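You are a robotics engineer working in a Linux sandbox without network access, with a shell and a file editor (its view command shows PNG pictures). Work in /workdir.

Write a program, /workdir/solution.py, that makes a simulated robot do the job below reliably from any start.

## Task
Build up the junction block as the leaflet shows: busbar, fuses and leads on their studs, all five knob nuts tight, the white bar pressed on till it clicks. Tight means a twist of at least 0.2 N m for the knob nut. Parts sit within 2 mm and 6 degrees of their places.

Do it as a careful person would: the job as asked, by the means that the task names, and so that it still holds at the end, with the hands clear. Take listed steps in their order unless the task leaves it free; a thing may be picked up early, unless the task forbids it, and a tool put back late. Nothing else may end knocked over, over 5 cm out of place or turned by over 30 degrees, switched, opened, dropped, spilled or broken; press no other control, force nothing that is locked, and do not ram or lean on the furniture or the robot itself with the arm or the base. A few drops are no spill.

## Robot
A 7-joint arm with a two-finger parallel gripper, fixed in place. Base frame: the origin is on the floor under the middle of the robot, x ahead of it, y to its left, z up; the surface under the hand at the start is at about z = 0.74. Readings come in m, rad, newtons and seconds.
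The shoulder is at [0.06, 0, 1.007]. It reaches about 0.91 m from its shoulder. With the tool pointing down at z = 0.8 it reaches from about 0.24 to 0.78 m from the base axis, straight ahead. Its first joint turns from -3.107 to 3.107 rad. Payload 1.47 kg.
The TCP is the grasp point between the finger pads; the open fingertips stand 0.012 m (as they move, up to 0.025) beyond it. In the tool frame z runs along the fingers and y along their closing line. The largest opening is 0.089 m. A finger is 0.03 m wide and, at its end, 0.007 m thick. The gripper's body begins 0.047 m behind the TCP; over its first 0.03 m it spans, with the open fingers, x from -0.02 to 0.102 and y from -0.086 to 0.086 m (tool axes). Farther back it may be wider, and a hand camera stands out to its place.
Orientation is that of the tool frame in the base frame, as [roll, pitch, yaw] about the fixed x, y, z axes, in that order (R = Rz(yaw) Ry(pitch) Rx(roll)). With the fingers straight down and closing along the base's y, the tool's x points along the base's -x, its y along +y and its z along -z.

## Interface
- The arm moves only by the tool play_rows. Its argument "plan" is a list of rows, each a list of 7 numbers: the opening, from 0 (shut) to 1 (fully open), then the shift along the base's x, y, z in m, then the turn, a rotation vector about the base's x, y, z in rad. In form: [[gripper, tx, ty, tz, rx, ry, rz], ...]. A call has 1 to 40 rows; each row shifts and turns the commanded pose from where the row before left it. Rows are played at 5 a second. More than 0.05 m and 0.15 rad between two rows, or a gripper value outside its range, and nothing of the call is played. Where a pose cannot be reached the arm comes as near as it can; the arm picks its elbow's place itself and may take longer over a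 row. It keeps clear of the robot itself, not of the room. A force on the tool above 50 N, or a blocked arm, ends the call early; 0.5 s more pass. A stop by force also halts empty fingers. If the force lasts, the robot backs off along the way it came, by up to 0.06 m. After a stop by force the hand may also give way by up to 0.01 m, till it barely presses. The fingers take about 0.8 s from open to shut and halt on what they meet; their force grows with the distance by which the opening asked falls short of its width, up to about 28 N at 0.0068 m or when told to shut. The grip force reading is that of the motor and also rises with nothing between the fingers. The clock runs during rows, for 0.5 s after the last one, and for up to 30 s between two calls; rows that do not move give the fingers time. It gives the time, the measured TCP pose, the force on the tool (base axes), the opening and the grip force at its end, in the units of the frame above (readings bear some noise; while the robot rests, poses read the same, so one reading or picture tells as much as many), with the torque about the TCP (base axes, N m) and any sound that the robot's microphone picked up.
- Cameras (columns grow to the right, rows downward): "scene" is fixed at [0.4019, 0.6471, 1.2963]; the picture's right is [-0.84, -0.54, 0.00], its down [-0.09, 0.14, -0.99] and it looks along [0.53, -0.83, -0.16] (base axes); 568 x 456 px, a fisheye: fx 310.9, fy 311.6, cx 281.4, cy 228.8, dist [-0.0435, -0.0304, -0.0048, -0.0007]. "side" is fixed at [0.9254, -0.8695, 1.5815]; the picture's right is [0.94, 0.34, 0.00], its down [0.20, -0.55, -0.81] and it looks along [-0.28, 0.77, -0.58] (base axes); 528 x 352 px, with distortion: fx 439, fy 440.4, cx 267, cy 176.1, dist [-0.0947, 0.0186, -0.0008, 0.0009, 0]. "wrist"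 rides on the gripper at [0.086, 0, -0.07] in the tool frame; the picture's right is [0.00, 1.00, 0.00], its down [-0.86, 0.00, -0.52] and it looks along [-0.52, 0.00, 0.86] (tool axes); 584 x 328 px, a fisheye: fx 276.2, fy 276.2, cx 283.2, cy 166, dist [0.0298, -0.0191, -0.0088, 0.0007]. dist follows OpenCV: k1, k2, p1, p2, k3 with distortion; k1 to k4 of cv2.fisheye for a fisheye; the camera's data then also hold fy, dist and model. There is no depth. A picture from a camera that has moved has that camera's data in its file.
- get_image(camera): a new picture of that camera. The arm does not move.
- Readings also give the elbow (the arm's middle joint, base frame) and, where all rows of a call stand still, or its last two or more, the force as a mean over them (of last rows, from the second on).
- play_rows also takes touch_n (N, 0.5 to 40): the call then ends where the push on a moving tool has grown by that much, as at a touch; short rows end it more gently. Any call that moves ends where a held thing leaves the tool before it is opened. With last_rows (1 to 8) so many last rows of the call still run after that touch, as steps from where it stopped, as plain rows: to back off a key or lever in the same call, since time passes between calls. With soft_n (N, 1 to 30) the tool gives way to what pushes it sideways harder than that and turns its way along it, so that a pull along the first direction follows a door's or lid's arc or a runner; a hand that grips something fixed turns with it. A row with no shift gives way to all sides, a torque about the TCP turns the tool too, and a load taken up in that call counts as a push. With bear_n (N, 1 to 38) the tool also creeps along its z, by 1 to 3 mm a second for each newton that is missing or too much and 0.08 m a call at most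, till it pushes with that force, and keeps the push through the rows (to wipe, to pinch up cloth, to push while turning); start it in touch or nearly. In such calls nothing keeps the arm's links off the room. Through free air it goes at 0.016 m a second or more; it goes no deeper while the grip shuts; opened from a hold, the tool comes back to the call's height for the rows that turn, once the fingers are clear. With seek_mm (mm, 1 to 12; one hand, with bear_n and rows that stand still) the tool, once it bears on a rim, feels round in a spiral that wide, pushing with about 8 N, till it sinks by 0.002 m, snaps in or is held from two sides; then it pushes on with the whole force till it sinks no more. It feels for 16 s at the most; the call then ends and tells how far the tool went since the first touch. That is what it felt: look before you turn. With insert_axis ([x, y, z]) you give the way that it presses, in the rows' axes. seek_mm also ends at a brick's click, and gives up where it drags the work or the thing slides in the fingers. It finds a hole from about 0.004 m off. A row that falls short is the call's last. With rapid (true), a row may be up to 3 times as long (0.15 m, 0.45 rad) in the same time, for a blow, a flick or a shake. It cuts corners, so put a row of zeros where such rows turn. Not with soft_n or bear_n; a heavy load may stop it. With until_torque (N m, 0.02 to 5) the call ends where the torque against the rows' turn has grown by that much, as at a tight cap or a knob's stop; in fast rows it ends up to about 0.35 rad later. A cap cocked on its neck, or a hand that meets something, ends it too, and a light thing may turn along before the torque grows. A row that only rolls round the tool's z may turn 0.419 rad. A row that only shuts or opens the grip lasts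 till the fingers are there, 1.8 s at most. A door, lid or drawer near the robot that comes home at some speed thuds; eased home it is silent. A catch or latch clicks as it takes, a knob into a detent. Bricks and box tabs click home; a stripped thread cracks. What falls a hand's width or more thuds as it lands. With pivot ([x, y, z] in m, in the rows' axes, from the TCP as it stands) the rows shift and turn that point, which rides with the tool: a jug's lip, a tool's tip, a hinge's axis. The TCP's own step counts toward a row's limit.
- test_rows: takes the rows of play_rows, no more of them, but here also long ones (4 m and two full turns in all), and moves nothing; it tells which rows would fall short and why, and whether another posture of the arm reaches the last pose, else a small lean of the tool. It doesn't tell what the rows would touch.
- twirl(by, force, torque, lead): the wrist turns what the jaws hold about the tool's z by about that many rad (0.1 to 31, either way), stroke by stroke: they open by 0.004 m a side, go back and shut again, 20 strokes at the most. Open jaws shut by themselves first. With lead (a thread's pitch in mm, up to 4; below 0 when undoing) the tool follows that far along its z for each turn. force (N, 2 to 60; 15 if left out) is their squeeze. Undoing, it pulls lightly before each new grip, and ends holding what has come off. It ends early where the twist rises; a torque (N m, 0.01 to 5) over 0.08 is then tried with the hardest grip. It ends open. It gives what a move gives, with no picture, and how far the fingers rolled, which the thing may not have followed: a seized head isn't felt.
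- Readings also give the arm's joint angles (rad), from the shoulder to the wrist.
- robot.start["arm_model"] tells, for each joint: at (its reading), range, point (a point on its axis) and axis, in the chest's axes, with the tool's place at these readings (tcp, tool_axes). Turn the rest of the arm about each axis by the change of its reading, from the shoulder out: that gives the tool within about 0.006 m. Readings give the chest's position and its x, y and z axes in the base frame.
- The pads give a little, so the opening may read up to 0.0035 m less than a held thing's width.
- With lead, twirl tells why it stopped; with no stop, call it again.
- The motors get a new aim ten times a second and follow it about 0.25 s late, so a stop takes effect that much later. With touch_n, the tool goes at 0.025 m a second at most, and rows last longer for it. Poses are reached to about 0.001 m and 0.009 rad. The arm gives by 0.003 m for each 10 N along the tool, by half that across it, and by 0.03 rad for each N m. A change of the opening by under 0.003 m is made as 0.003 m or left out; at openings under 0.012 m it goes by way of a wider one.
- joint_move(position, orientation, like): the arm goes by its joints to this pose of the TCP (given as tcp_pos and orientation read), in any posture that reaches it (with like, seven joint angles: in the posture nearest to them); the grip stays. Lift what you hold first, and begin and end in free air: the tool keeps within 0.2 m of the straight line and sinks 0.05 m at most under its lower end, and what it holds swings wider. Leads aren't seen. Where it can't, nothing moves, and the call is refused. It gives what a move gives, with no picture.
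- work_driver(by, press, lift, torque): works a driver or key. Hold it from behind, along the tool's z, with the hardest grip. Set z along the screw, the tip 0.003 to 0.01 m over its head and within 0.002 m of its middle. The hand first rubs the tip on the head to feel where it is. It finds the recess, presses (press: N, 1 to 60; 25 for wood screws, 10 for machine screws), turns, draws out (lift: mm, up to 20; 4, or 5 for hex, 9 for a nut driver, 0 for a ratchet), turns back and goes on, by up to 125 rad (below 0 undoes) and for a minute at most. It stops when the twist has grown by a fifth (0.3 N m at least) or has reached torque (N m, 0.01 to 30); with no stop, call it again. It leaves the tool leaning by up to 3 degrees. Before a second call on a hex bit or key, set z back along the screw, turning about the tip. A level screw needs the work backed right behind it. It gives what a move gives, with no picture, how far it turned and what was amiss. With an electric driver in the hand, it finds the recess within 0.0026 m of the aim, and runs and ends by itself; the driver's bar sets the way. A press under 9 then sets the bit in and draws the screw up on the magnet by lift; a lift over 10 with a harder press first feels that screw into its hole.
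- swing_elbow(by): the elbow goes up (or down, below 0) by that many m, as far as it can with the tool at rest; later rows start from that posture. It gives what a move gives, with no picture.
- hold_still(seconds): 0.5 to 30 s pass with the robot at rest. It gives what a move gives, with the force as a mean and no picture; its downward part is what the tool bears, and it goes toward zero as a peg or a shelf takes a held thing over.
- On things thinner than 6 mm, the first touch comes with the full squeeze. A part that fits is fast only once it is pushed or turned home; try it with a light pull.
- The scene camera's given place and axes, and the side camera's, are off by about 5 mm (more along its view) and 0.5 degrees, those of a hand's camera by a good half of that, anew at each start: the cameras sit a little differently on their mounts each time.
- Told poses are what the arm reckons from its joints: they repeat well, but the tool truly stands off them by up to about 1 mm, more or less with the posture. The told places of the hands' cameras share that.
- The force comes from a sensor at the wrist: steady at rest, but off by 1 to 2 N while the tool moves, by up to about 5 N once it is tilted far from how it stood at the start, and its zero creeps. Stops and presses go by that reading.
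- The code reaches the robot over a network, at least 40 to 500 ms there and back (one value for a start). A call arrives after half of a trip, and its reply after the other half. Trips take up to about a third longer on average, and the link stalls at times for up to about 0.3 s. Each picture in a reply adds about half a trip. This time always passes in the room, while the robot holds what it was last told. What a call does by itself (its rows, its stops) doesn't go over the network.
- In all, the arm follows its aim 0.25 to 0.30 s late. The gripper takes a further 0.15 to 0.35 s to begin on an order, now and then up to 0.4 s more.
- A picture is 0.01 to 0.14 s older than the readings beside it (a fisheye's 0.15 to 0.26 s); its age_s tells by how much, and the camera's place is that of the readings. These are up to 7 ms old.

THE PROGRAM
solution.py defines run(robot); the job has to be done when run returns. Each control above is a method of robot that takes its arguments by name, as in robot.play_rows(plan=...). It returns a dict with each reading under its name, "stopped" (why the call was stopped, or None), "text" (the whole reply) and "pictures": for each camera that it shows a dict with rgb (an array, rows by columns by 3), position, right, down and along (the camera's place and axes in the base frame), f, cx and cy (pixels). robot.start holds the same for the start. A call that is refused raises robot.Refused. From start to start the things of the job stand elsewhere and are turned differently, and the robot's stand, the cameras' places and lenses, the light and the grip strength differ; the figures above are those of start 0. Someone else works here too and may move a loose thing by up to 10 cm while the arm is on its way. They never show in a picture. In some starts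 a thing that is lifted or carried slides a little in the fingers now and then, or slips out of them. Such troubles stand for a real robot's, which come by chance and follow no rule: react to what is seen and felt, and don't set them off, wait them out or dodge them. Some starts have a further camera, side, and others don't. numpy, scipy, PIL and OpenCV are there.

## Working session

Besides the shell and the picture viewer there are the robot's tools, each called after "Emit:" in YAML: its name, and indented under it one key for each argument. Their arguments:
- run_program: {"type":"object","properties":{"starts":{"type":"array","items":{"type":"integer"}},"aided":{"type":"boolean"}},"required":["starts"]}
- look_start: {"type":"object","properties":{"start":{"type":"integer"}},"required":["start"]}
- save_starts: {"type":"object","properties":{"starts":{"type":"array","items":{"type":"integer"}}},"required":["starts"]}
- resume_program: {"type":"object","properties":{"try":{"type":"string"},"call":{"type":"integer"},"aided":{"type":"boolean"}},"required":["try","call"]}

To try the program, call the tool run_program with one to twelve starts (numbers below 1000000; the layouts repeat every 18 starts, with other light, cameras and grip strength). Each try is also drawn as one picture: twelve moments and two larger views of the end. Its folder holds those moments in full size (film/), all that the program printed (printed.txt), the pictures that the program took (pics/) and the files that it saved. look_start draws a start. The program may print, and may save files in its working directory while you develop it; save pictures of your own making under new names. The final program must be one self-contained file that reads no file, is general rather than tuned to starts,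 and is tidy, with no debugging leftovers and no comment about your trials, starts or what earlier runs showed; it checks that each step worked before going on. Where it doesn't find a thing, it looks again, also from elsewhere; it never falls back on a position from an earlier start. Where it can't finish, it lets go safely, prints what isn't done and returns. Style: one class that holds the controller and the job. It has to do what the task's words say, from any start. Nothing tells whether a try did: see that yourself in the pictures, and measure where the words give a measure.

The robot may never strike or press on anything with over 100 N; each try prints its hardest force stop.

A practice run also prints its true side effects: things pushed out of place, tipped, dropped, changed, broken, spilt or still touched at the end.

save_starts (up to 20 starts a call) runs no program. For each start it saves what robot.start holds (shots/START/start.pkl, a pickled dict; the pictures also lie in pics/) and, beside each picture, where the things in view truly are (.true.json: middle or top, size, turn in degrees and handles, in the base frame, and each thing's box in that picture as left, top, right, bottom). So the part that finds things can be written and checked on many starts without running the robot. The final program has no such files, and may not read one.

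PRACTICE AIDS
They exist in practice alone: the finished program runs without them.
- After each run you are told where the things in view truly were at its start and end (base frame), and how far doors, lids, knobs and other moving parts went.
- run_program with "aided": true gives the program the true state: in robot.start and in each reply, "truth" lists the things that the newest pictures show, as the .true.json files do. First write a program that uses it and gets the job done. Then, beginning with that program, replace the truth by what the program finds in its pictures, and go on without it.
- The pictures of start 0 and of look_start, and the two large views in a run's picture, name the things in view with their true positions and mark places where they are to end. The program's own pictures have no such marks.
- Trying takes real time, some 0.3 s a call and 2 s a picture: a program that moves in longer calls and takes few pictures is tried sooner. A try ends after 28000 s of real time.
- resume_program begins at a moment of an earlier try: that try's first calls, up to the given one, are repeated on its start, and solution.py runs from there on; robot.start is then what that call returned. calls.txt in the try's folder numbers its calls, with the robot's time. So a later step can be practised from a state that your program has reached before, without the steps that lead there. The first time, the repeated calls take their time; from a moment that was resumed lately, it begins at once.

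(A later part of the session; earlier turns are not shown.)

```bash
cd /workdir; cat src/c_job.py | sed -n 1,420p
```

```text
# ---------------------------------------------------------------------------------------- parts

THREAD = 1.25           # the studs' pitch
STROKE = 4.9            # one turn of the wrist on a nut
TIGHT = 0.3             # the twist for the nuts, in N m

# The leaflet's steps in their order: each part and its place in the block's frame.
STEPS = [('busbar', shift(0, 0, 40) @ turn(z=pi / 2)),
         ('blue fuse', shift(-25.5, -55, 40)), ('yellow fuse', shift(-25.5, 55, 40)),
         ('blue lead', shift(-51, -55, 44.7)), ('yellow lead', shift(-51, 55, 44.7)),
         ('red lead', shift(0, 0, 43.5)),
         ('nut', shift(0, 55, 44.3)), ('nut', shift(0, 0, 46)), ('nut', shift(0, -55, 44.3)),
         ('nut', shift(-51, 55, 47.2)), ('nut', shift(-51, -55, 47.2)),
         ('bar', shift(-136, 0, 59) @ turn(z=pi / 2))]

# The room that the parts take up in their places.
BUILT_UP = model([box((-70, 20), (-75, 75), (30, 82), 'any'),
                  box((-195, -70), (-70, 70), (0, 66), 'any')], 6.0)

# Holds on the parts: the width in the jaws, the point that is gripped and how far the fingertips
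# pass it. Those of two words are for parts that lie on their side or back.
HOLDS = {name: Record(width=width, point=point, depth=depth) for name, width, point, depth in [
    ('busbar', 20, (0, 0, 1.5), 4), ('busbar side', 3, (0, 0, 1.5), 2),
    ('fuse', 19, (0, 0, 6.8), 1.8), ('fuse side', 13.6, (0, 0, 6.8), 1.8),
    ('fuse tabs', 68, (0, 0, 3.5), 3),
    ('lead', 13, (-44, 0, 6.3), 4.8),
    ('nut', 26.6, (0, 0, 20.5), 4.5), ('nut neck', 16, (0, 0, 4), 3.5),
    ('nut ends', 27.5, (0, 0, 13.7), 4.5),
    ('bar', 16, (0, 0, 7), 4), ('bar side', 14, (0, 0, 7), 4)]}

# For each kind of part:
#   others: further places along the part to grip it by
#   floors: how far over its underside the fingertips stay, in a deep and in a shallow grip
#   turns: the number of its turns onto itself about the vertical
#   lists: the rolls about its length at which it can lie
#   hover: how far over its place it hangs clear of the studs
#   rest: how far over its place it may come to rest once it is on them
KINDS = {
    'busbar': Record(others=(-25, 25, -60, 60), floors=(-2.7, 0.5), turns=2,
                     lists=(0, 0.8, -0.8, pi / 2), hover=21, rest=5.5),
    'fuse': Record(others=(-8, 8), floors=(1.3, 8.8), turns=2,
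                   lists=(0, pi / 2, -pi / 2, pi), hover=20, rest=5.5),
    'lead': Record(others=(12, -25, -55, -83, -134), floors=(1.3,), turns=1,
                   lists=np.arange(-2, 4) * pi / 3, hover=22, rest=4.5),
    'nut': Record(floors=(1.3, 10.3), turns=24, hover=16, rest=12),
    'bar': Record(others=(-65, -35, 35, 65), floors=(1.3, 8.8), turns=2,
                  lists=(0, pi / 2), hover=18, rest=8),
}
PITCHES = (0, 0.3, -0.3, 0.55, 0.8, 1.0)                # of the hand, for a grasp
PITCH_LIMITS = (-0.52, 1.08)
SKEWS = (0, -0.35, 0.35, -0.65, 0.65, -0.9, 0.9)        # of the jaws against the part
NUDGES = [(0, 0), (0, 0), (0.9, 0), (-0.9, 0), (0, 0.9), (0, -0.9)]     # of the aim over a stud

# How far a pose may be off, for fit_edges.
LYING = (3, 3, 1e-3, 1e-4, 1e-4, 0.05)
LOOSE = (3, 3, 3, 0.1, 0.1, 0.1)
MOUNT = (3, 3, 3, 0.005, 0.005, 0.005)
SETTLED = (0.5, 0.5, 1e-3, 1e-4, 1e-4, 0.002)
GRIPPED = (0.6, 0.2, 0.02, 0.003, 0.003, 0.003)
FIRM = (0.1, 0.2, 0.02, 0.003, 0.003, 0.003)


def telling_materials(name):
    return {'block': ['slate'], 'board': ['white'], 'busbar': ['copper'], 'bar': ['white'],
            'nut': ['black', 'brass']}.get(name, name.split()[:1])


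def underside(shape, pose):
    return carried(pose, shape.corners)[:, 2].min()


def lowest(thing):
    return underside(thing.shape, thing.pose)


def middle(thing):
    return carried(thing.pose, thing.shape.middle)


def moved(thing, pose):
    return Record(**{**vars(thing), 'pose': pose})


def is_on_stud(part, place):
    return (part.name == 'nut' and norm((part.pose - place)[:2, 3]) < 4 and tilt(part.pose) < 0.25
            and part.pose[2, 3] < place[2, 3] + 12)


def resting(shape, attitude, x, y, z):
    """The pose of the shape in that attitude, standing at height z with its middle over (x, y)."""
    centre = carried(attitude, shape.middle)
    return shift(x - centre[0], y - centre[1], z - underside(shape, attitude)) @ attitude


def spun(attitude, count):
    """The attitude, turned to so many headings."""
    return [turn(z=yaw) @ attitude for yaw in np.arange(count) * 2 * pi / count]


def half_turn(shape, axis):
    return about(shape.middle, turn(*pi * np.array(axis)))


def rolled(shape, roll):
    """The attitude of the shape, rolled so about its length, with both ends on the ground."""
    x, _, z = carried(turn(x=roll), shape.corners).T
    rise = z[x < shape.middle[0]].min() - z[x > shape.middle[0]].min()
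    return turn(y=-rise / np.ptp(x)) @ turn(x=roll)


def ways_to_grip(part):
    """Lists of ways to take the part as it lies. Those of the first list bring it on, to its place
    or toward upright. The others, ever more awkward, move it to where one of those can be had."""
    name, pose, floors = part.name.split()[-1], part.pose, part.kind.floors

    def ways(hold, headings, pitches=PITCHES, asides=(0,), alongs=(0,), skews=(0,),
             floors=floors[:1]):
        return [Record(hold=HOLDS[hold], heading=heading, pitch=pitch, aside=aside, along=along,
                       skew=skew, floor=floor,
                       rank=(abs(pitch) > 0.6) + 2 * (np.ceil(abs(skew) / 0.7) + (floor > floors[0])))
                for heading, pitch, aside, along, skew, floor
                in product(headings, pitches, asides, alongs, skews, floors)]

    if name != 'nut':
        roll, headings = list_angle(pose), bearing(pose[:, 0]) + np.array([0, pi])
        hold = name + ' side' if 1 < abs(roll) < 2 and name + ' side' in HOLDS else name
        alongs = [x for x in part.kind.others if HOLDS[hold].point[0] + x > part.shape.low[0]]
        rest = ways(hold, headings, alongs=(0, *alongs), skews=SKEWS, floors=floors)
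        if abs(roll) < 1 or name in ('bar', 'busbar'):
            best = ways(hold, headings[:part.kind.turns], (0,))
        elif name == 'lead':
            best = []
        else:
            crosswise = headings[:1 + (abs(roll) > 2)] - np.sign(roll) * pi / 2
            best = ways('fuse tabs', crosswise, (-0.25,), (-6,))
    else:
        all_round = bearing(pose[:, 2]) + np.arange(24) * pi / 12
        headings = all_round if np.sin(tilt(pose)) < 0.15 else all_round[::12]
        if tilt(pose) < 0.7:
            best, rest = ways('nut', headings, (0,)), ways('nut', all_round, asides=(0, -7, 7))
        elif tilt(pose) > 2.3:
            best = ways('nut neck', headings, PITCH_LIMITS[:1], (-4, -9))
            rest = ways('nut neck', all_round, asides=(-4, -9))
        else:
            pitch = max(PITCH_LIMITS[1] - 0.05 - tilt(pose), PITCH_LIMITS[0])
            best = ways('nut', headings[:1], [pitch])
            rest = [way for hold, across in (('nut', 0), ('nut ends', pi / 2)) for way in ways(
                hold, headings + across, asides=(0, -10, 10), skews=SKEWS[:5], floors=floors)]
    return [best] + [[way for way in rest if way.rank == rank] for rank in range(8)]


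def resting_pitch(part):
    """The pitch of the hand at which the held part would stay as it is set down."""
    if part.name == 'nut' and abs(part.grip[1, 2]) > 0.7:
        return 0.0
    if part.name == 'nut' or abs(part.grip[1, 0]) > 0.7:
        upright = np.arctan2(part.grip[0, 2], -part.grip[2, 2])
        pitches = wrapped(upright + np.array([0, -pi / 2, pi / 2, pi]))
    else:
        pitches = wrapped(np.arctan2(part.grip[2, 0], part.grip[0, 0]) + np.array([0, pi]))
    beyond = abs(pitches.clip(*PITCH_LIMITS) - pitches)
    return pitches.clip(*PITCH_LIMITS)[np.argmin(np.maximum(beyond, 0.3))]


# ------------------------------------------------------------------------------------------ arm

SHOULDER = np.array([60.0, 0.0, 1007.0])
ARM_REACH = 645.0       # from the shoulder to the wrist, with the elbow not quite straight
WRIST = (247.0, 76.0)   # how far the wrist lies behind the TCP, and off the tool's axis
ROLL_LIMIT = 2.7        # of the camera, either way from pointing away from the shoulder


def arm_state(tool):
    """The tool's azimuth, radius and height round the shoulder, its roll and its lean."""
    offset = tool[:3, 3] - SHOULDER
    local = turn(z=-bearing(offset)) @ tool
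    axis = np.cross([0, 0, -1], local[:3, 2])
    lean = axis / (norm(axis) + 1e-12) * (pi - tilt(tool))
    roll = bearing((turn(*-lean) @ local)[:3, 0])
    return np.array([bearing(offset), norm(offset[:2]), tool[2, 3], roll, *lean[:2]])


def arm_pose(azimuth, radius, z, roll, lean_x, lean_y):
    return (shift(*SHOULDER[:2]) @ turn(z=azimuth) @ shift(radius, 0, z) @ turn(lean_x, lean_y)
            @ hand(roll))


def arm_roll(tool):
    return arm_state(tool)[3]


def wrist(tool):
    side = carried(inv(tool), SHOULDER)[:2]
    return carried(tool, [*side / norm(side) * WRIST[1], -WRIST[0]])


def in_reach(tool):
    return 230 < norm(wrist(tool) - SHOULDER) < ARM_REACH - 2 and abs(arm_roll(tool)) < ROLL_LIMIT


def overreach(tool):
    """The level shift by which the wrist lies beyond the arm's reach."""
    x, y, z = wrist(tool) - SHOULDER
    level_reach = np.sqrt(max(ARM_REACH ** 2 - z ** 2, 0))
    return max(1 - level_reach / np.hypot(x, y), 0) * np.array([x, y, 0])


def drawn_in(tool):
    return shift(*-overreach(tool)) @ tool


def leaned_in(tool, pivot, headway):
    """The pose, leaned about the pivot till it can be reached with room to rise."""
    lean = np.cross(overreach(shift(z=headway) @ tool), [0, 0, 1]) / (wrist(tool) - pivot)[2]
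    return about(pivot, turn(*lean)) @ tool


def straight(start, end, step):
    """Poses on the straight way from start to end, at most step apart."""
    move, rotation = end[:3, 3] - start[:3, 3], rotation_vector(end @ inv(start))
    count = max(1, int(np.ceil(max(norm(move) / step, norm(rotation) / 0.14))))
    return [shift(*share * move) @ about(start[:3, 3], turn(*share * rotation)) @ start
            for share in np.arange(1, count + 1) / count]


def swing(start, end, fineness=1):
    """Poses on the way round the shoulder from one arm state to another."""
    azimuth, radius, z, roll, *lean = change = end - start
    length = norm([azimuth * max(start[1], end[1]), radius, z])
    angle = abs(azimuth + roll) + norm(lean) * (1 + abs(azimuth))
    count = int(np.ceil(fineness * max(length / 40, angle / 0.14)))
    return [drawn_in(arm_pose(*start + change * (i + 1) / count)) for i in range(count)]


def stroke(start, angle):
    """The poses that turn a nut down its thread by the angle."""
    return [start @ turn(z=share * angle) @ shift(z=share * angle / (2 * pi) * THREAD)
            for share in np.arange(1, 13) / 12]


def box_distance(points, low, high):
    outside = np.maximum(np.maximum(low - points, points - high), 0)
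    return np.sqrt(np.einsum('ij,ij->i', outside, outside).min(initial=1e4))


def clearance(tool, opening, cloud, load=None):
    """How near the hand in that pose, with the load in it, comes to the points of the cloud."""
    points = carried(inv(tool), cloud)
    gaps = [norm(cloud - wrist(tool), axis=1).min(initial=200) - 55]
    if load:
        gaps.append(box_distance(carried(inv(load.grip), points), load.shape.low, load.shape.high))
    points[:, 1] = abs(points[:, 1])
    points = points[(points[:, 1] < 130) & (abs(points[:, 0] - 40) < 120)]
    boxes = [*finger_boxes(opening), *body_boxes(opening)]
    return min(gaps + [box_distance(points, low, high) for low, high in boxes])


# ------------------------------------------------------------------------------------------ job


class JunctionBlockJob:
    """Moves the arm, keeps track of the things on the table and does the leaflet's steps.

    A step that meets a setback raises RuntimeError; the part is then looked for and taken anew.
    """

    def __init__(self, robot):
        self.robot = robot
        self.heard = ''                 # the sounds since the last part was picked up
        self.note(robot.start)
        self.aim = self.tool            # the commanded pose
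        self.opening = FULL_OPENING     # the commanded opening
        self.balance = np.ones(3, np.float32)
        self.mount = np.eye(4)          # from the camera's told place to its true one
        self.camera_on_tool = inv(self.tool) @ self.view_of(robot.start).camera
        self.rounds = 0                 # how often the whole table has been looked over
        self.table_z = 740.0
        self.table = self.block = None
        self.things = []                # all that stands on the table
        self.held = None                # the part in the jaws; its grip is its pose in the tool
        self.to_do = list(STEPS)

    # ------------------------------------------------------------------------------------ moving

    def note(self, reply):
        roll, pitch, yaw = reply['orientation']
        self.tool = (shift(*1000 * np.array(reply['tcp_pos'])) @ turn(z=yaw) @ turn(y=pitch)
                     @ turn(x=roll))
        self.width = 1000 * reply['grip_width']
        self.heard += reply.get('text', '').partition('heard:')[2].partition('\n')[0]
        self.reply = reply

    def rows(self, poses):
        return [[float(value) for value in (self.opening / FULL_OPENING, *(b - a)[:3, 3] / 1000,
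                                            *rotation_vector(b @ inv(a)))]
                for a, b in zip(poses, poses[1:])]

    def play(self, poses, still=0, **options):
        """Moves the tool through the poses and tells whether it got to the last."""
        poses = [self.aim, *poses]
        poses += poses[-1:] * still
        for first in range(0, len(poses) - 1, 40):
            batch = poses[first:first + 41]
            self.note(self.robot.play_rows(plan=self.rows(batch), **options))
            if self.reply['stopped'] or 'out of reach' in self.reply['text']:
                self.aim = self.tool
                return False
            self.aim = batch[-1]
        return True

    def glide(self, goal, way=None):
        """Moves through free air, straight or along the way, and makes sure that it arrives."""
        for tolerance in (2, 2, 3, 4):
            if not self.play(way or straight(self.aim, goal, 15), still=2):
                reason = self.reply['stopped'] or 'out of reach'
                raise RuntimeError(f'a move ended early ({reason})')
            # An error comes partly from friction in the joints, which the next move clears, and
            # partly from contacts, which leave the commanded pose uncertain.
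            error = inv(self.aim) @ self.tool
            move, rotation = error[:3, 3], rotation_vector(error)
            arrived = max(norm(move), 100 * norm(rotation)) < tolerance
            share = 0.3 if arrived else 0.55
            self.aim, way = self.aim @ shift(*share * move) @ turn(*share * rotation), None
            if arrived:
                return
        raise RuntimeError('the arm does not follow')

    def rise(self, height):
        self.glide(drawn_in(shift(z=height) @ self.aim))

    def bear(self, force, rows):
        """Pushes down with that force for a while and eases off."""
        for push in (force, 1):
            self.play([], still=rows, bear_n=push)
        self.aim = shift(z=self.tool[2, 3] - self.aim[2, 3]) @ self.aim

    def lower(self, goal, beyond, touch):
        """Goes down to the goal and so far beyond, or till it touches; tells how far over the goal
        it stopped."""
        height = self.aim[2, 3] - goal[2, 3]
        near, end = (shift(z=min(z, height)) @ goal for z in (10 - beyond, -beyond))
        if not self.play(straight(self.aim, near, 5) + straight(near, end, 2), touch_n=touch):
            self.aim = shift(z=self.tool[2, 3] - goal[2, 3]) @ goal
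        return self.aim[2, 3] - goal[2, 3]

    def set_opening(self, opening):
        self.opening = min(opening, FULL_OPENING)
        self.play([], still=2)

    def cloud(self, without=None):
        """Points on the skin of all that the hand has to keep clear of."""
        points = np.vstack([np.zeros((0, 3))] + [carried(thing.pose, thing.shape.skin)
                                                 for thing in self.known(without, self.held)])
        return points[points[:, 2] > self.table_z + 1]

    def headroom(self, tool, opening):
        """How far the hand's body and the wrist stay over the table."""
        corners = [corner for low, high in body_boxes(opening) for corner in product(
            (low[0], high[0]), (-high[1], high[1]), (low[2], high[2]))]
        return min(carried(tool, corners)[:, 2].min(), wrist(tool)[2] - 55) - self.table_z

    def routes(self, goal):
        """Ways to the goal, up, round the shoulder and down, that keep clear of everything."""
        start, end, cloud, load = arm_state(self.aim), arm_state(goal), self.cloud(), self.held
        if start[3] * self.reply['joint angles'][6] > 1:    # rolled by more than half a turn
            start[3] -= np.sign(start[3]) * 2 * pi
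        # Empty fingers come to their new opening on the way.
        openings = [self.width] if load else np.linspace(self.opening, self.width, 3)

        def is_free(tool):
            return (self.headroom(tool, max(openings)) > 30
                    and carried(tool, (0, 0, TIP))[2] > self.table_z + 42
                    and (not load or underside(load.shape, tool @ load.grip) > self.table_z + 38)
                    and all(clearance(tool, opening, cloud, load) > 7
                            for opening in {round(opening) for opening in openings}))

        for radius, rise in product((900, 520, 420), (0, 15, 30, 50, 80, 120, 170, 230)):
            floor = min(start[2], end[2]) + rise
            aloft = np.array([[state[0], min(state[1], limit), max(state[2], floor), *state[3:]]
                              for state, limit in ((start, np.inf), (start, radius),
                                                   (end, radius), (end, np.inf))])
            across = (tool for a, b in zip(aloft, aloft[1:]) for tool in swing(a, b, 2))
            if (is_free(drawn_in(arm_pose(*aloft[0]))) and all(map(is_free, across)) and all(
                    clearance(tool, openings[0], cloud) > 1 for tool in swing(aloft[-1], end, 4))):
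                stops = [start, *aloft, end]
                yield [tool for a, b in zip(stops, stops[1:]) for tool in swing(a, b)] or [goal]

    def travel(self, goal, then=None):
        """Goes to the goal if there is a way to it, and on from it to then; tells if there was."""
        for way in islice(self.routes(goal), 3):
            thinned = way[::-1][::len(way) // 36 + 1][::-1]
            trial = [self.aim, *thinned, goal if then is None else then]
            if 'would fall short' not in self.robot.test_rows(plan=self.rows(trial)):
                self.glide(goal, way)
                return True
        return False

    def unwind(self):
        """Brings the empty arm back to its usual posture if its joints have wound up."""
        joints, azimuth = self.reply['joint angles'], float(arm_state(self.aim)[0])
        if abs(joints[2]) > 1.4 or abs(joints[4]) > 1.6:
            goal = arm_pose(azimuth, 440, self.table_z + 330, 0, 0, 0)
            if not self.travel(goal):
                self.play(straight(self.aim, shift(z=150) @ self.aim, 30))
            self.note(self.robot.joint_move(position=(goal[:3, 3] / 1000).tolist(),
                                            orientation=[pi, 0.0, azimuth],
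                                            like=[azimuth, 0.0, 0.0, 1.9, 0.0, 1.4, 0.0]))
            trace('unwind', joints, self.reply['joint angles'], self)
            self.aim = self.tool

    # ----------------------------------------------------------------------------------- looking

    def view_of(self, reply):
        picture = reply['pictures']['wrist']
        return make_view(picture, self.tool, self.width, self.balance, self.mount)

    def look(self):
        return self.view_of(self.robot.get_image(camera='wrist'))

    def known(self, *without):
```

```bash
cd /workdir; cat src/c_job.py | sed -n 420,850p
```

```text
    def known(self, *without):
        return [thing for thing in self.things if all(thing is not other for other in without)]

    def scenery(self, *without):
        return [self.table, *self.known(*without)]

    def table_area(self, height, step):
        return grid((300, 0, self.table_z + height), 950, step)

    def look_around(self):
        """Pictures of the whole table from high up, from other places than the last time."""
        self.opening, self.rounds, views = FULL_OPENING, self.rounds + 1, []
        widest = 72 if self.rounds % 2 else 60
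        stops = list(zip(np.radians(np.arange(-widest, widest + 1, 24)), [0.9, 0.6] * 4))
        for azimuth, lean in stops if arm_state(self.aim)[0] < 0 else stops[::-1]:
            self.unwind()
            if self.travel(arm_pose(azimuth, 440, self.table_z + 330, 0, 0, -lean)):
                views.append(self.look())
        return views

    def look_at(self, target, count, distance, without=None):
        """Pictures of a point from so many sides."""
        self.opening, cloud, choices = FULL_OPENING, self.cloud(), []
        patch = target + np.c_[ring(10, 6), np.zeros(6)]
        for roll, pitch, farther in product(np.arange(-2.4, 2.5, 0.4), (0, 0.3, 0.6, 0.9),
                                            (1, 1.25, 1.6)):
            tool = hand(bearing(target - SHOULDER) + roll, pitch)
            camera = tool @ self.camera_on_tool
            tool = shift(*target - carried(camera, (0, 0, distance * farther))) @ tool
            eye = carried(tool, self.camera_on_tool[:3, 3])
            if in_reach(tool) and clearance(tool, FULL_OPENING, cloud) > 20:
                covered = hidden(patch, eye, self.known(without)).mean()
                choices.append(Record(tool=tool, ray=camera[:3, 2], roll=roll,
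                                      cost=pitch + 2 * (farther - 1) + 4 * covered))
        views, rays = [], []
        while choices and len(views) < count:
            roll = arm_roll(self.aim)
            choices.sort(key=lambda choice: choice.cost + 0.15 * abs(choice.roll - roll) + sum(
                5 * max(0.75 - norm(choice.ray - ray), 0) for ray in rays))
            choice = choices.pop(0)
            if self.travel(choice.tool):
                views.append(self.look())
                rays.append(choice.ray)
        return views

    def look_over_block(self):
        return self.look_at(carried(self.block.pose, (-50, 0, 40)), 4, 210, self.block)

    def add(self, name, shape, pose):
        self.things.append(Record(name=name, shape=shape, pose=pose, grip=None, done=False,
                                  kind=KINDS.get(name.split()[-1]), misses=[], setbacks=0))
        return self.things[-1]

    def supports(self, name, spots, without):
        """The heights at which a part may lie over the spots: on the table or on other things."""
        heights = {0, 18} if name == 'busbar' else {0}
        for thing in self.known(without):
            for solid in (solid for solid in thing.shape.solids if solid.material):
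                corners = np.float32(carried(thing.pose, solid.corners))
                outline = cv2.convexHull(corners[:, :2].copy())
                if any(cv2.pointPolygonTest(outline, (float(x), float(y)), True) > -18
                       for x, y, *_ in spots):
                    heights.add(round(corners[:, 2].max() - self.table_z))
        return [self.table_z + height for height in heights if height < 62]

    def search(self, name, views, area, gain, width, without=None):
        """The best pose for a thing among the unexplained patches of its material, or None."""
        shape, known = SHAPES[name], self.scenery(without)
        attitudes = [np.eye(4), turn(x=pi)] if name == 'nut' else spun(np.eye(4), 72)
        span, step = 25 + 0.3 * shape.radius, max(1.5, shape.radius / 40)
        mask = sum(gain[material].clip(0) for material in telling_materials(name)) > 0.35
        finds = []
        for outline in blobs(area, mask, width)[:10]:
            centre, sides, _ = cv2.minAreaRect(outline)
            if max(sides) > 0.4 * shape.radius and norm(centre - SHOULDER[:2]) < 930:
                poses = [resting(shape, attitude, *centre, z) for attitude, z
                         in product(attitudes, self.supports(name, [centre], without))]
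                finds += match(shape, poses, span, step, views, known)[:1]
        best, best_merit = None, 0
        for found in finds:
            if found.news > 0.3 and found.right > 0.55:
                fit = fit_edges(shape, found.pose, views, known[1:], LYING, searches=(3, 2, 1.5))
                if found.news + found.right + fit.support > best_merit:
                    best, best_merit = fit.pose, found.news + found.right + fit.support
        return best

    def read_table(self, views):
        """Finds the table, the block and all that is in the way."""
        area = self.table_area(0, 4)
        mats = blobs(area, mosaic(views, area, [])[1]['mat'] > 0.5, 20)
        if not mats:
            raise RuntimeError('the table was not found')
        (x, y), sides, angle = cv2.minAreaRect(mats[0])
        top = box(*[(4 - side / 2, side / 2 - 4) for side in sides], (-1, 0), 'mat')
        self.table = Record(shape=model([top], 200),
                            pose=shift(x, y, self.table_z) @ turn(z=np.radians(angle)))
        self.things = []
        gain = mosaic(views, area, self.scenery())[0]
        pose = self.search('block', views, area, gain, 100)
        if pose is None:
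            raise RuntimeError('the block was not found')
        self.block = self.add('block', SHAPES['block'], pose)
        for outline in blobs(area, gain['white'] > 0.4, 20)[:1]:
            leaflet, centre = leaflet_model('white'), outline.mean(0)
            poses = [resting(leaflet, turn(z=bearing(centre) + yaw), *centre, self.table_z)
                     for yaw in np.arange(-1.4, 1.4, 0.07)]
            pose = match(leaflet, poses, 200, 8, views, self.scenery())[0].pose
            pose = fit_edges(leaflet, pose, views, self.things, (10, 10, *LYING[2:]),
                             searches=(8, 5, 3, 2)).pose
            self.add('leaflet', leaflet_model('any'), pose)
        pose = self.search('board', views, area, mosaic(views, area, self.scenery())[0], 30)
        if pose is not None:
            self.add('board', SHAPES['board'], pose)
        gain = mosaic(views, area, self.scenery())[0]
        for outline in blobs(area, gain['any'] * (gain['mat'] == 0) > 0.6, 44):
            corners = cv2.boxPoints(cv2.minAreaRect(outline))
            outward = corners - corners.mean(0)
            corners += 12 * outward / norm(outward, axis=1, keepdims=True)
            solid = prism(*[np.c_[corners, np.full(4, z)] for z in (0, 110)], 'any')
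            self.add('clutter', model([solid], 10), shift(z=self.table_z))

    def find_parts(self, views):
        """Adds the parts that are not yet known: first plain ones, then fainter and higher ones."""
        names = [name for name, _ in STEPS] + ['green fuse']
        for height, width in ((10, 12), (10, 7), (30, 7)):
            missing = Counter(names) - Counter(thing.name for thing in self.things)
            if not missing:
                return
            area = self.table_area(height, 3)
            gain = mosaic(views, area, self.scenery())[0]
            for name in sorted(missing.elements(), key=lambda name: (-SHAPES[name].radius, name)):
                pose = self.search(name, views, area, gain, width if name == 'nut' else 7)
                if pose is not None:
                    self.add(name, SHAPES[name], pose)

    def calibrate(self, overview):
        """Measures the block, by sight and by touch, and with it how the camera sits."""
        block = self.block
        views = overview + self.look_over_block()

        def adjust(freedom, searches):
            fit = fit_edges(block.shape, block.pose, views, self.known(block), freedom,
                            mount_freedom=MOUNT, searches=searches)
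            if fit.support < 0.3:
                raise RuntimeError('the block could not be measured')
            block.pose, self.mount = fit.pose, self.mount @ fit.mount
            for view in views:
                view.camera = view.camera @ fit.mount

        adjust((5, 5, 3, *LYING[3:]), np.repeat((14, 10, 7, 5, 3, 2), 3))
        self.opening = 0
        deck = block.pose @ shift(-45, 0, DECK + TIP) @ hand(0)
        if not self.travel(shift(z=35) @ deck) or self.lower(deck, 8, 3) < -7:
            raise RuntimeError('the height of the block could not be felt')
        self.bear(3, 4)
        self.table_z = self.tool[2, 3] - TIP - DECK
        self.rise(45)
        for thing in self.scenery():
            thing.pose[2, 3] = self.table_z
        adjust(LYING, np.repeat((6, 4, 3, 2, 1.5), 2))

    def survey(self):
        """Finds everything on the table."""
        views = self.look_around()
        gains = colour_balance(views)
        self.balance = self.balance * gains
        for view in views:
            view.image *= gains
        self.read_table(views)
        self.calibrate(views)
        for thing in self.things:
            fits = [fit_edges(thing.shape, thing.pose @ turn(z=yaw), views, self.known(thing), LYING)
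                    for yaw in {'board': (0, pi), 'leaflet': (0,)}.get(thing.name, ())]
            thing.pose = max(fits, key=lambda fit: fit.support).pose if fits else thing.pose
        self.find_parts(views)

    def take_stock(self):
        """Surveys the table, and again from other places if that fails."""
        for _ in range(2):
            try:
                return self.survey()
            except (RuntimeError, self.robot.Refused) as error:
                print(f'survey: {error}')
                self.rise(30)
        self.survey()

    def guesses(self, part, views):
        """Poses near its known place in which the part may lie, each with how far it may be off."""
        shape, known, centre = part.shape, self.scenery(part), middle(part)
        step, least_news = max(0.8, shape.radius / 70), -0.1 if part.name == 'nut' else 0
        may_lean = norm((self.cloud(part) - centre)[:, :2], axis=1).min() < shape.radius
        heights = self.supports(part.name, [centre], part)

        def best(attitudes, centre, heights, span, step=step):
            poses = [resting(shape, attitude, *centre[:2], z)
                     for attitude, z in product(attitudes, heights)]
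            by_height = {}
            for found in match(shape, poses, span, step, views, known):
                by_height.setdefault(round(underside(shape, found.pose)), found)
            return [found for found in by_height.values() if found.news > least_news][:5]

        if part.name == 'nut':
            stances = [(0, 0, LYING)] + [(lean, 16, LYING) for lean in (0, pi, 1.23, pi / 2)]
            stances += [(lean, 16, LOOSE) for lean in (0.35, 0.9, 1.4, 1.9, pi - 0.35) if may_lean]
            return [(found, freedom) for lean, span, freedom in stances for found
                    in best(spun(turn(y=lean), 28 if lean % pi else 1), centre, heights, span)]

        attitudes = spun(turn(z=bearing(part.pose[:, 0])), 64)[:64 // part.kind.turns]
        if may_lean and part.setbacks:
            leans = [turn(y=slope) for slope in (0, -0.3, 0.3, -0.6, 0.6)]
            leans += [turn(x=pi / 2)] if part.name == 'busbar' else []
            attitudes = [heading @ lean for heading, lean in product(attitudes, leans)]
            heights = self.table_z + np.arange(0, 61, 15)
        finds = best(attitudes, centre, heights, 20 + 0.8 * shape.radius, 2 * step)
        if not finds:
            return []
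        rough = moved(part, finds[0].pose)
        centre, axis = middle(rough), rough.pose[:3, 0]
        spots = centre + np.outer(np.linspace(-0.7, 0.7, 5) * shape.radius, axis)
        stances = [(0.03 * np.arange(-2, 3), [0], self.supports(part.name, spots, part), LYING)]
        if may_lean:
            stances.append(((-0.05, 0, 0.05), 0.15 * np.arange(-2, 3) - np.arcsin(axis[2]),
                            {max(lowest(rough) + z, self.table_z) for z in (-8, 0, 8)}, LOOSE))
        guesses = []
        for roll, (yaws, slopes, heights, freedom) in product(part.kind.lists, stances):
            attitudes = [turn(z=bearing(axis) + yaw) @ turn(y=slope) @ rolled(shape, roll)
                         for yaw, slope in product(yaws, slopes)]
            guesses += [(found, freedom) for found in best(attitudes, centre, heights, 24)]
        return guesses

    def best_fit(self, part, views):
        """The fit of the part that goes best with both the edges and the colours, or None."""
        shape, known, guesses = part.shape, self.scenery(part), self.guesses(part, views)
        step, is_nut = max(0.8, shape.radius / 70), part.name == 'nut'
        untouched = not is_nut and not part.setbacks    # then it most likely lies flat
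        doubt = 0.25 if untouched else 0.08
        full_score = max((max(found.score, found.size / 4) for found, _ in guesses), default=0)
        searches = [(4, 3, 2, 1.5)] + ([] if is_nut else [(8, 6, 4, 3, 2, 1.5)])

        def is_propped(pose):
            return underside(shape, pose) > self.table_z - 2.5 and (is_nut or all(
                abs(carried(pose - found.pose, shape.corners)[:, 2]).max() > 4.5
                for found, freedom in guesses if freedom is LYING))

        fits = []
        for found, freedom in guesses:
            fit = max((fit_edges(shape, found.pose, views, known[1:], freedom, searches=search)
                       for search in searches), key=lambda fit: fit.support)
            if freedom is LYING or is_propped(fit.pose):
                for fill in match(shape, [fit.pose], step, step, views, known):
                    fit.fill = fill
                    fit.merit = (fit.support + fill.right + fill.score / full_score
                                 - doubt * (freedom is LOOSE)
                                 - 0.15 * (untouched and tilt(fit.pose) > 1))
                    fits.append(fit)
        best = max(fits, key=lambda fit: fit.merit, default=None)
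        if best and 'lead' in part.name:
            roll = list_angle(with_true_roll(best.pose, views, known[1:], doubt))
            best = max(fits, key=lambda fit: fit.merit - (
                abs(wrapped(list_angle(fit.pose) - roll)) > 0.6))
        trace('identify', part.name, best, fits, part, self)
        return best

    def identify(self, part, views):
        """Works out how the part lies near its known place; tells whether it is there."""
        fit = self.best_fit(part, views)
        if fit is None or fit.fill.right < (0.6 if fit.support > 0.45 else 0.7):
            return False
        # A nut on the dark block shows by its edges alone, but so would one that is known already.
        by_edges = part.name == 'nut' and fit.support > 0.2 and fit.found > 55 and all(
            norm(middle(other) - carried(fit.pose, part.shape.middle)) > 22
            for other in self.known(part) if other.kind)
        if not by_edges and (fit.support < 0.25 or fit.fill.news < 0.15):
            return False
        # The bar's top and bottom look alike, so it is taken to lie nearest to its known attitude.
        twins = [fit.pose @ half_turn(part.shape, axis) for axis in np.eye(3) if part.name == 'bar']
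        part.pose = min([fit.pose, *twins], key=lambda pose: norm((pose - part.pose)[:3, :3]))
        return True

    def whereabouts(self, part, views, scope):
        """The likeliest pose of a lost part. One that lies aslope is told only by its colour."""
        area = grid((*middle(part)[:2], self.table_z + 10), 220, 2)
        if scope == 'wide':
            views = self.look_at(middle(part), 3, 320, part)
        elif scope == 'block':
            return self.find_on_block(part, self.look_over_block())
        elif scope == 'all':
            views, area = self.look_around(), self.table_area(10, 3)
        gain = mosaic(views, area, self.scenery(part))[0]
        pose = self.search(part.name, views, area, gain, 7, part)
        colour = gain[telling_materials(part.name)[0]].clip(0)
        (spot, strength), = peaks(area, cv2.GaussianBlur(colour, (0, 0), 10 / area.step), 1)
        if pose is None and strength > 0.24 and part.name != 'nut':
            return resting(part.shape, part.pose, *spot[:2], self.table_z)
        return part.pose if pose is None else pose

    def find_on_block(self, nut, views):
        """Looks for a lost nut on the dark block, where brass glints or a round top shows."""
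        areas = [grid((*middle(self.block)[:2], self.table_z + z), 130, 1) for z in (45, 54)]
        brass = mosaic(views, areas[0], self.scenery(nut))[0]['brass'].clip(0)
        spots = peaks(areas[0], cv2.GaussianBlur(brass, (0, 0), 4), 4)
        for area in areas:
            spots += peaks(area, roundness(views, area, HOLDS['nut'].width / 2), 6)
        last_seen = nut.pose
        for spot, _ in spots:
            nut.pose = resting(nut.shape, np.eye(4), *spot[:2], self.table_z)
            if self.identify(nut, views):
                return nut.pose
        return last_seen

    def locate(self, part):
        """Measures the part from close by. If it is gone, looks for it farther and farther off."""
        scopes = ['near', 'wide', 'block', 'all'] if part.name == 'nut' else ['near', 'wide', 'all']
        for _ in range(7):
            target = middle(part)
            views = self.look_at(target, 3, 150 + 0.4 * part.shape.radius, part)
            if self.identify(part, views):
                if norm((middle(part) - target)[:2]) < 35:
                    return
            elif scopes:
                part.pose = self.whereabouts(part, views, scopes.pop(0))
            else:
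                break
        self.things = self.known(part)
        raise RuntimeError('it was not found')

    def fit_grip(self, view, freedom, move=np.eye(4)):
        """Fits the held part to the view, from its known grip, moved between the pads."""
        part, pads = self.held, self.tool @ shift(z=TIP - 5)
        return fit_edges(part.shape, pads @ move @ inv(pads) @ self.tool @ part.grip, [view], [],
                         freedom, pads)

    def check_grip(self, view):
        """Measures anew how the held part sits in the jaws, in case it has slid."""
        part = self.held
        firm = self.fit_grip(view, FIRM)
        pitches = (0,) if part.name == 'nut' else (-0.08, 0, 0.08)
        freedom = (*FIRM[:2], 3, FIRM[3], 0.06 if any(pitches) else FIRM[4], FIRM[5])
        loose = max((self.fit_grip(view, freedom, shift(z=z) @ turn(y=pitch))
                     for z, pitch in product((0, 3, 6), pitches)), key=lambda fit: fit.support)
        trace('inspect', part, firm, loose, 0, self)
        if loose.support > firm.support + 0.04:
            part.grip = inv(self.tool) @ loose.pose

    # ---------------------------------------------------------------------------------- gripping

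    def grasp(self, part, way, cloud):
        """The hand's pose and opening for taking the part in that way, or None if it can't be."""
        hold, tip = way.hold, tip_length(way.hold.width)
        point = carried(part.pose, np.add(hold.point, (way.along, 0, 0)))
        square = (shift(*point) @ hand(way.heading, way.pitch)
                  @ shift(12 * max(np.sin(way.pitch), 0) - way.aside, 0, hold.depth - tip))
        tips = carried(square, [(-15, 0, tip), (15, 0, tip)])[:, 2].min()
        floor = max(lowest(part) + way.floor, self.table_z + 0.5, tips)
        square = shift(z=floor - tips) @ square
        tool = about(point, turn(z=way.skew)) @ square
        if not in_reach(tool) or any(norm((tool - miss) * [30, 30, 30, 1]) < 15
                                     for miss in part.misses):
            return None
        pose = part.pose
        if part.name == 'nut':      # the jaws square a leaning nut up as they close
            across = square[:, 1] @ pose[:, 2]
            askew = np.cross(square[:3, 1], pose[:3, 2]) * across * (1 if abs(across) < 0.7 else -1)
            pose = about(point, turn(*askew)) @ pose
        load = Record(shape=part.shape, grip=inv(square) @ pose)
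        skin, cloud = carried(part.pose, part.shape.skin), cloud[cloud[:, 2] > floor - 0.3]
        snug = next((opening for opening in np.arange(hold.width + 6, FULL_OPENING, 3)
                     if clearance(tool, opening, skin) > 2.5), None)
        for opening in (min(snug + 6, FULL_OPENING), snug) if snug else ():
            room = min(clearance(shift(z=z) @ tool, opening, cloud, load if way.skew else None)
                       for z in ((0, 11, 23, 35) if way.pitch else (0,)))
            if room > 1.2 and self.headroom(tool, opening) > 8:
                cost = (max(6 - room, 0) + 3 * (opening == snug) + 3 * abs(way.pitch)
                        + 10 * abs(way.skew) + abs(way.along) / 30
                        + 0.3 * abs(arm_roll(tool) - 0.7 * arm_roll(self.aim)))
                return Record(tool=tool, grip=load.grip, opening=opening, width=hold.width,
                              cost=cost)
        return None

    def grasps(self, part, lists=None, later=False):
        """The grasps on the part that are in reach and clear, the best first, from so many of the
        lists of ways; with later, those that will still be had while the block is built up."""
        cloud = self.cloud(part)
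        if later:
            cloud = np.vstack([cloud, carried(self.block.pose, BUILT_UP.skin)])
        cloud = cloud[norm(cloud[:, :2] - middle(part)[:2], axis=1) < 420]
        for ways in ways_to_grip(part)[:lists]:
            yield from sorted(filter(None, (self.grasp(part, way, cloud) for way in ways)),
                              key=lambda grasp: grasp.cost)

    def approach(self, part):
        """Brings the open hand over the part and looks whether it is still there; returns the
        grasp, corrected by that look."""
        for grasp in self.grasps(part):
            self.opening = grasp.opening
            if self.travel(shift(z=35) @ grasp.tool, grasp.tool):
                break
        else:
            self.drag_out(part)
            raise RuntimeError('it could not be gripped where it lay')
        view, known = self.look(), self.scenery(part)
        fit = fit_edges(part.shape, part.pose, [view], known[1:], (1, 1, *LYING[2:5], 0.02))
        trace('hover', part, fit, match(part.shape, [fit.pose], 1, 1, [view], known), grasp, self)
        if fit.support < 0.15 or rightness(part.shape, fit.pose, [view], known) < 0.55:
            raise RuntimeError('it is no longer where it was')
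        grasp.tool, part.pose = fit.pose @ inv(part.pose) @ grasp.tool, fit.pose
        self.play(straight(self.aim, drawn_in(shift(z=30) @ grasp.tool), 10))
        return grasp

    def take_hold(self, part):
        """Grips the part and measures how it sits in the jaws."""
        grasp = self.approach(part)
        short = self.lower(grasp.tool, 0, 4)
        part.misses.append(grasp.tool)
        if short > 2.5:
            raise RuntimeError('a finger met something on the way down')
        if short > 0:
            self.play([shift(z=0.3) @ self.aim])
        self.set_opening(0)
        trace('gripped', part, short, self)
        on_edge = part.name != 'nut' and abs(np.sin(2 * list_angle(part.pose))) > 0.4
        if self.width < 2 or abs(self.width - grasp.width) > 2.5 and not on_edge:
            raise RuntimeError('the jaws did not close on it')
        if part.name == 'bar' and abs(self.width - grasp.width) > 1:    # it lies on its other face
            roll = pi / 2 if self.width < grasp.width else -list_angle(part.pose)
            grasp.grip = grasp.grip @ about(part.shape.middle, turn(x=roll))
        x, _, z = carried(inv(grasp.tool), self.tool[:3, 3])
        part.grip, part.misses = shift(-x, 0, -z) @ grasp.grip, []
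        self.held, self.heard = part, ''
        view = self.look()
        if 'lead' in part.name:
```

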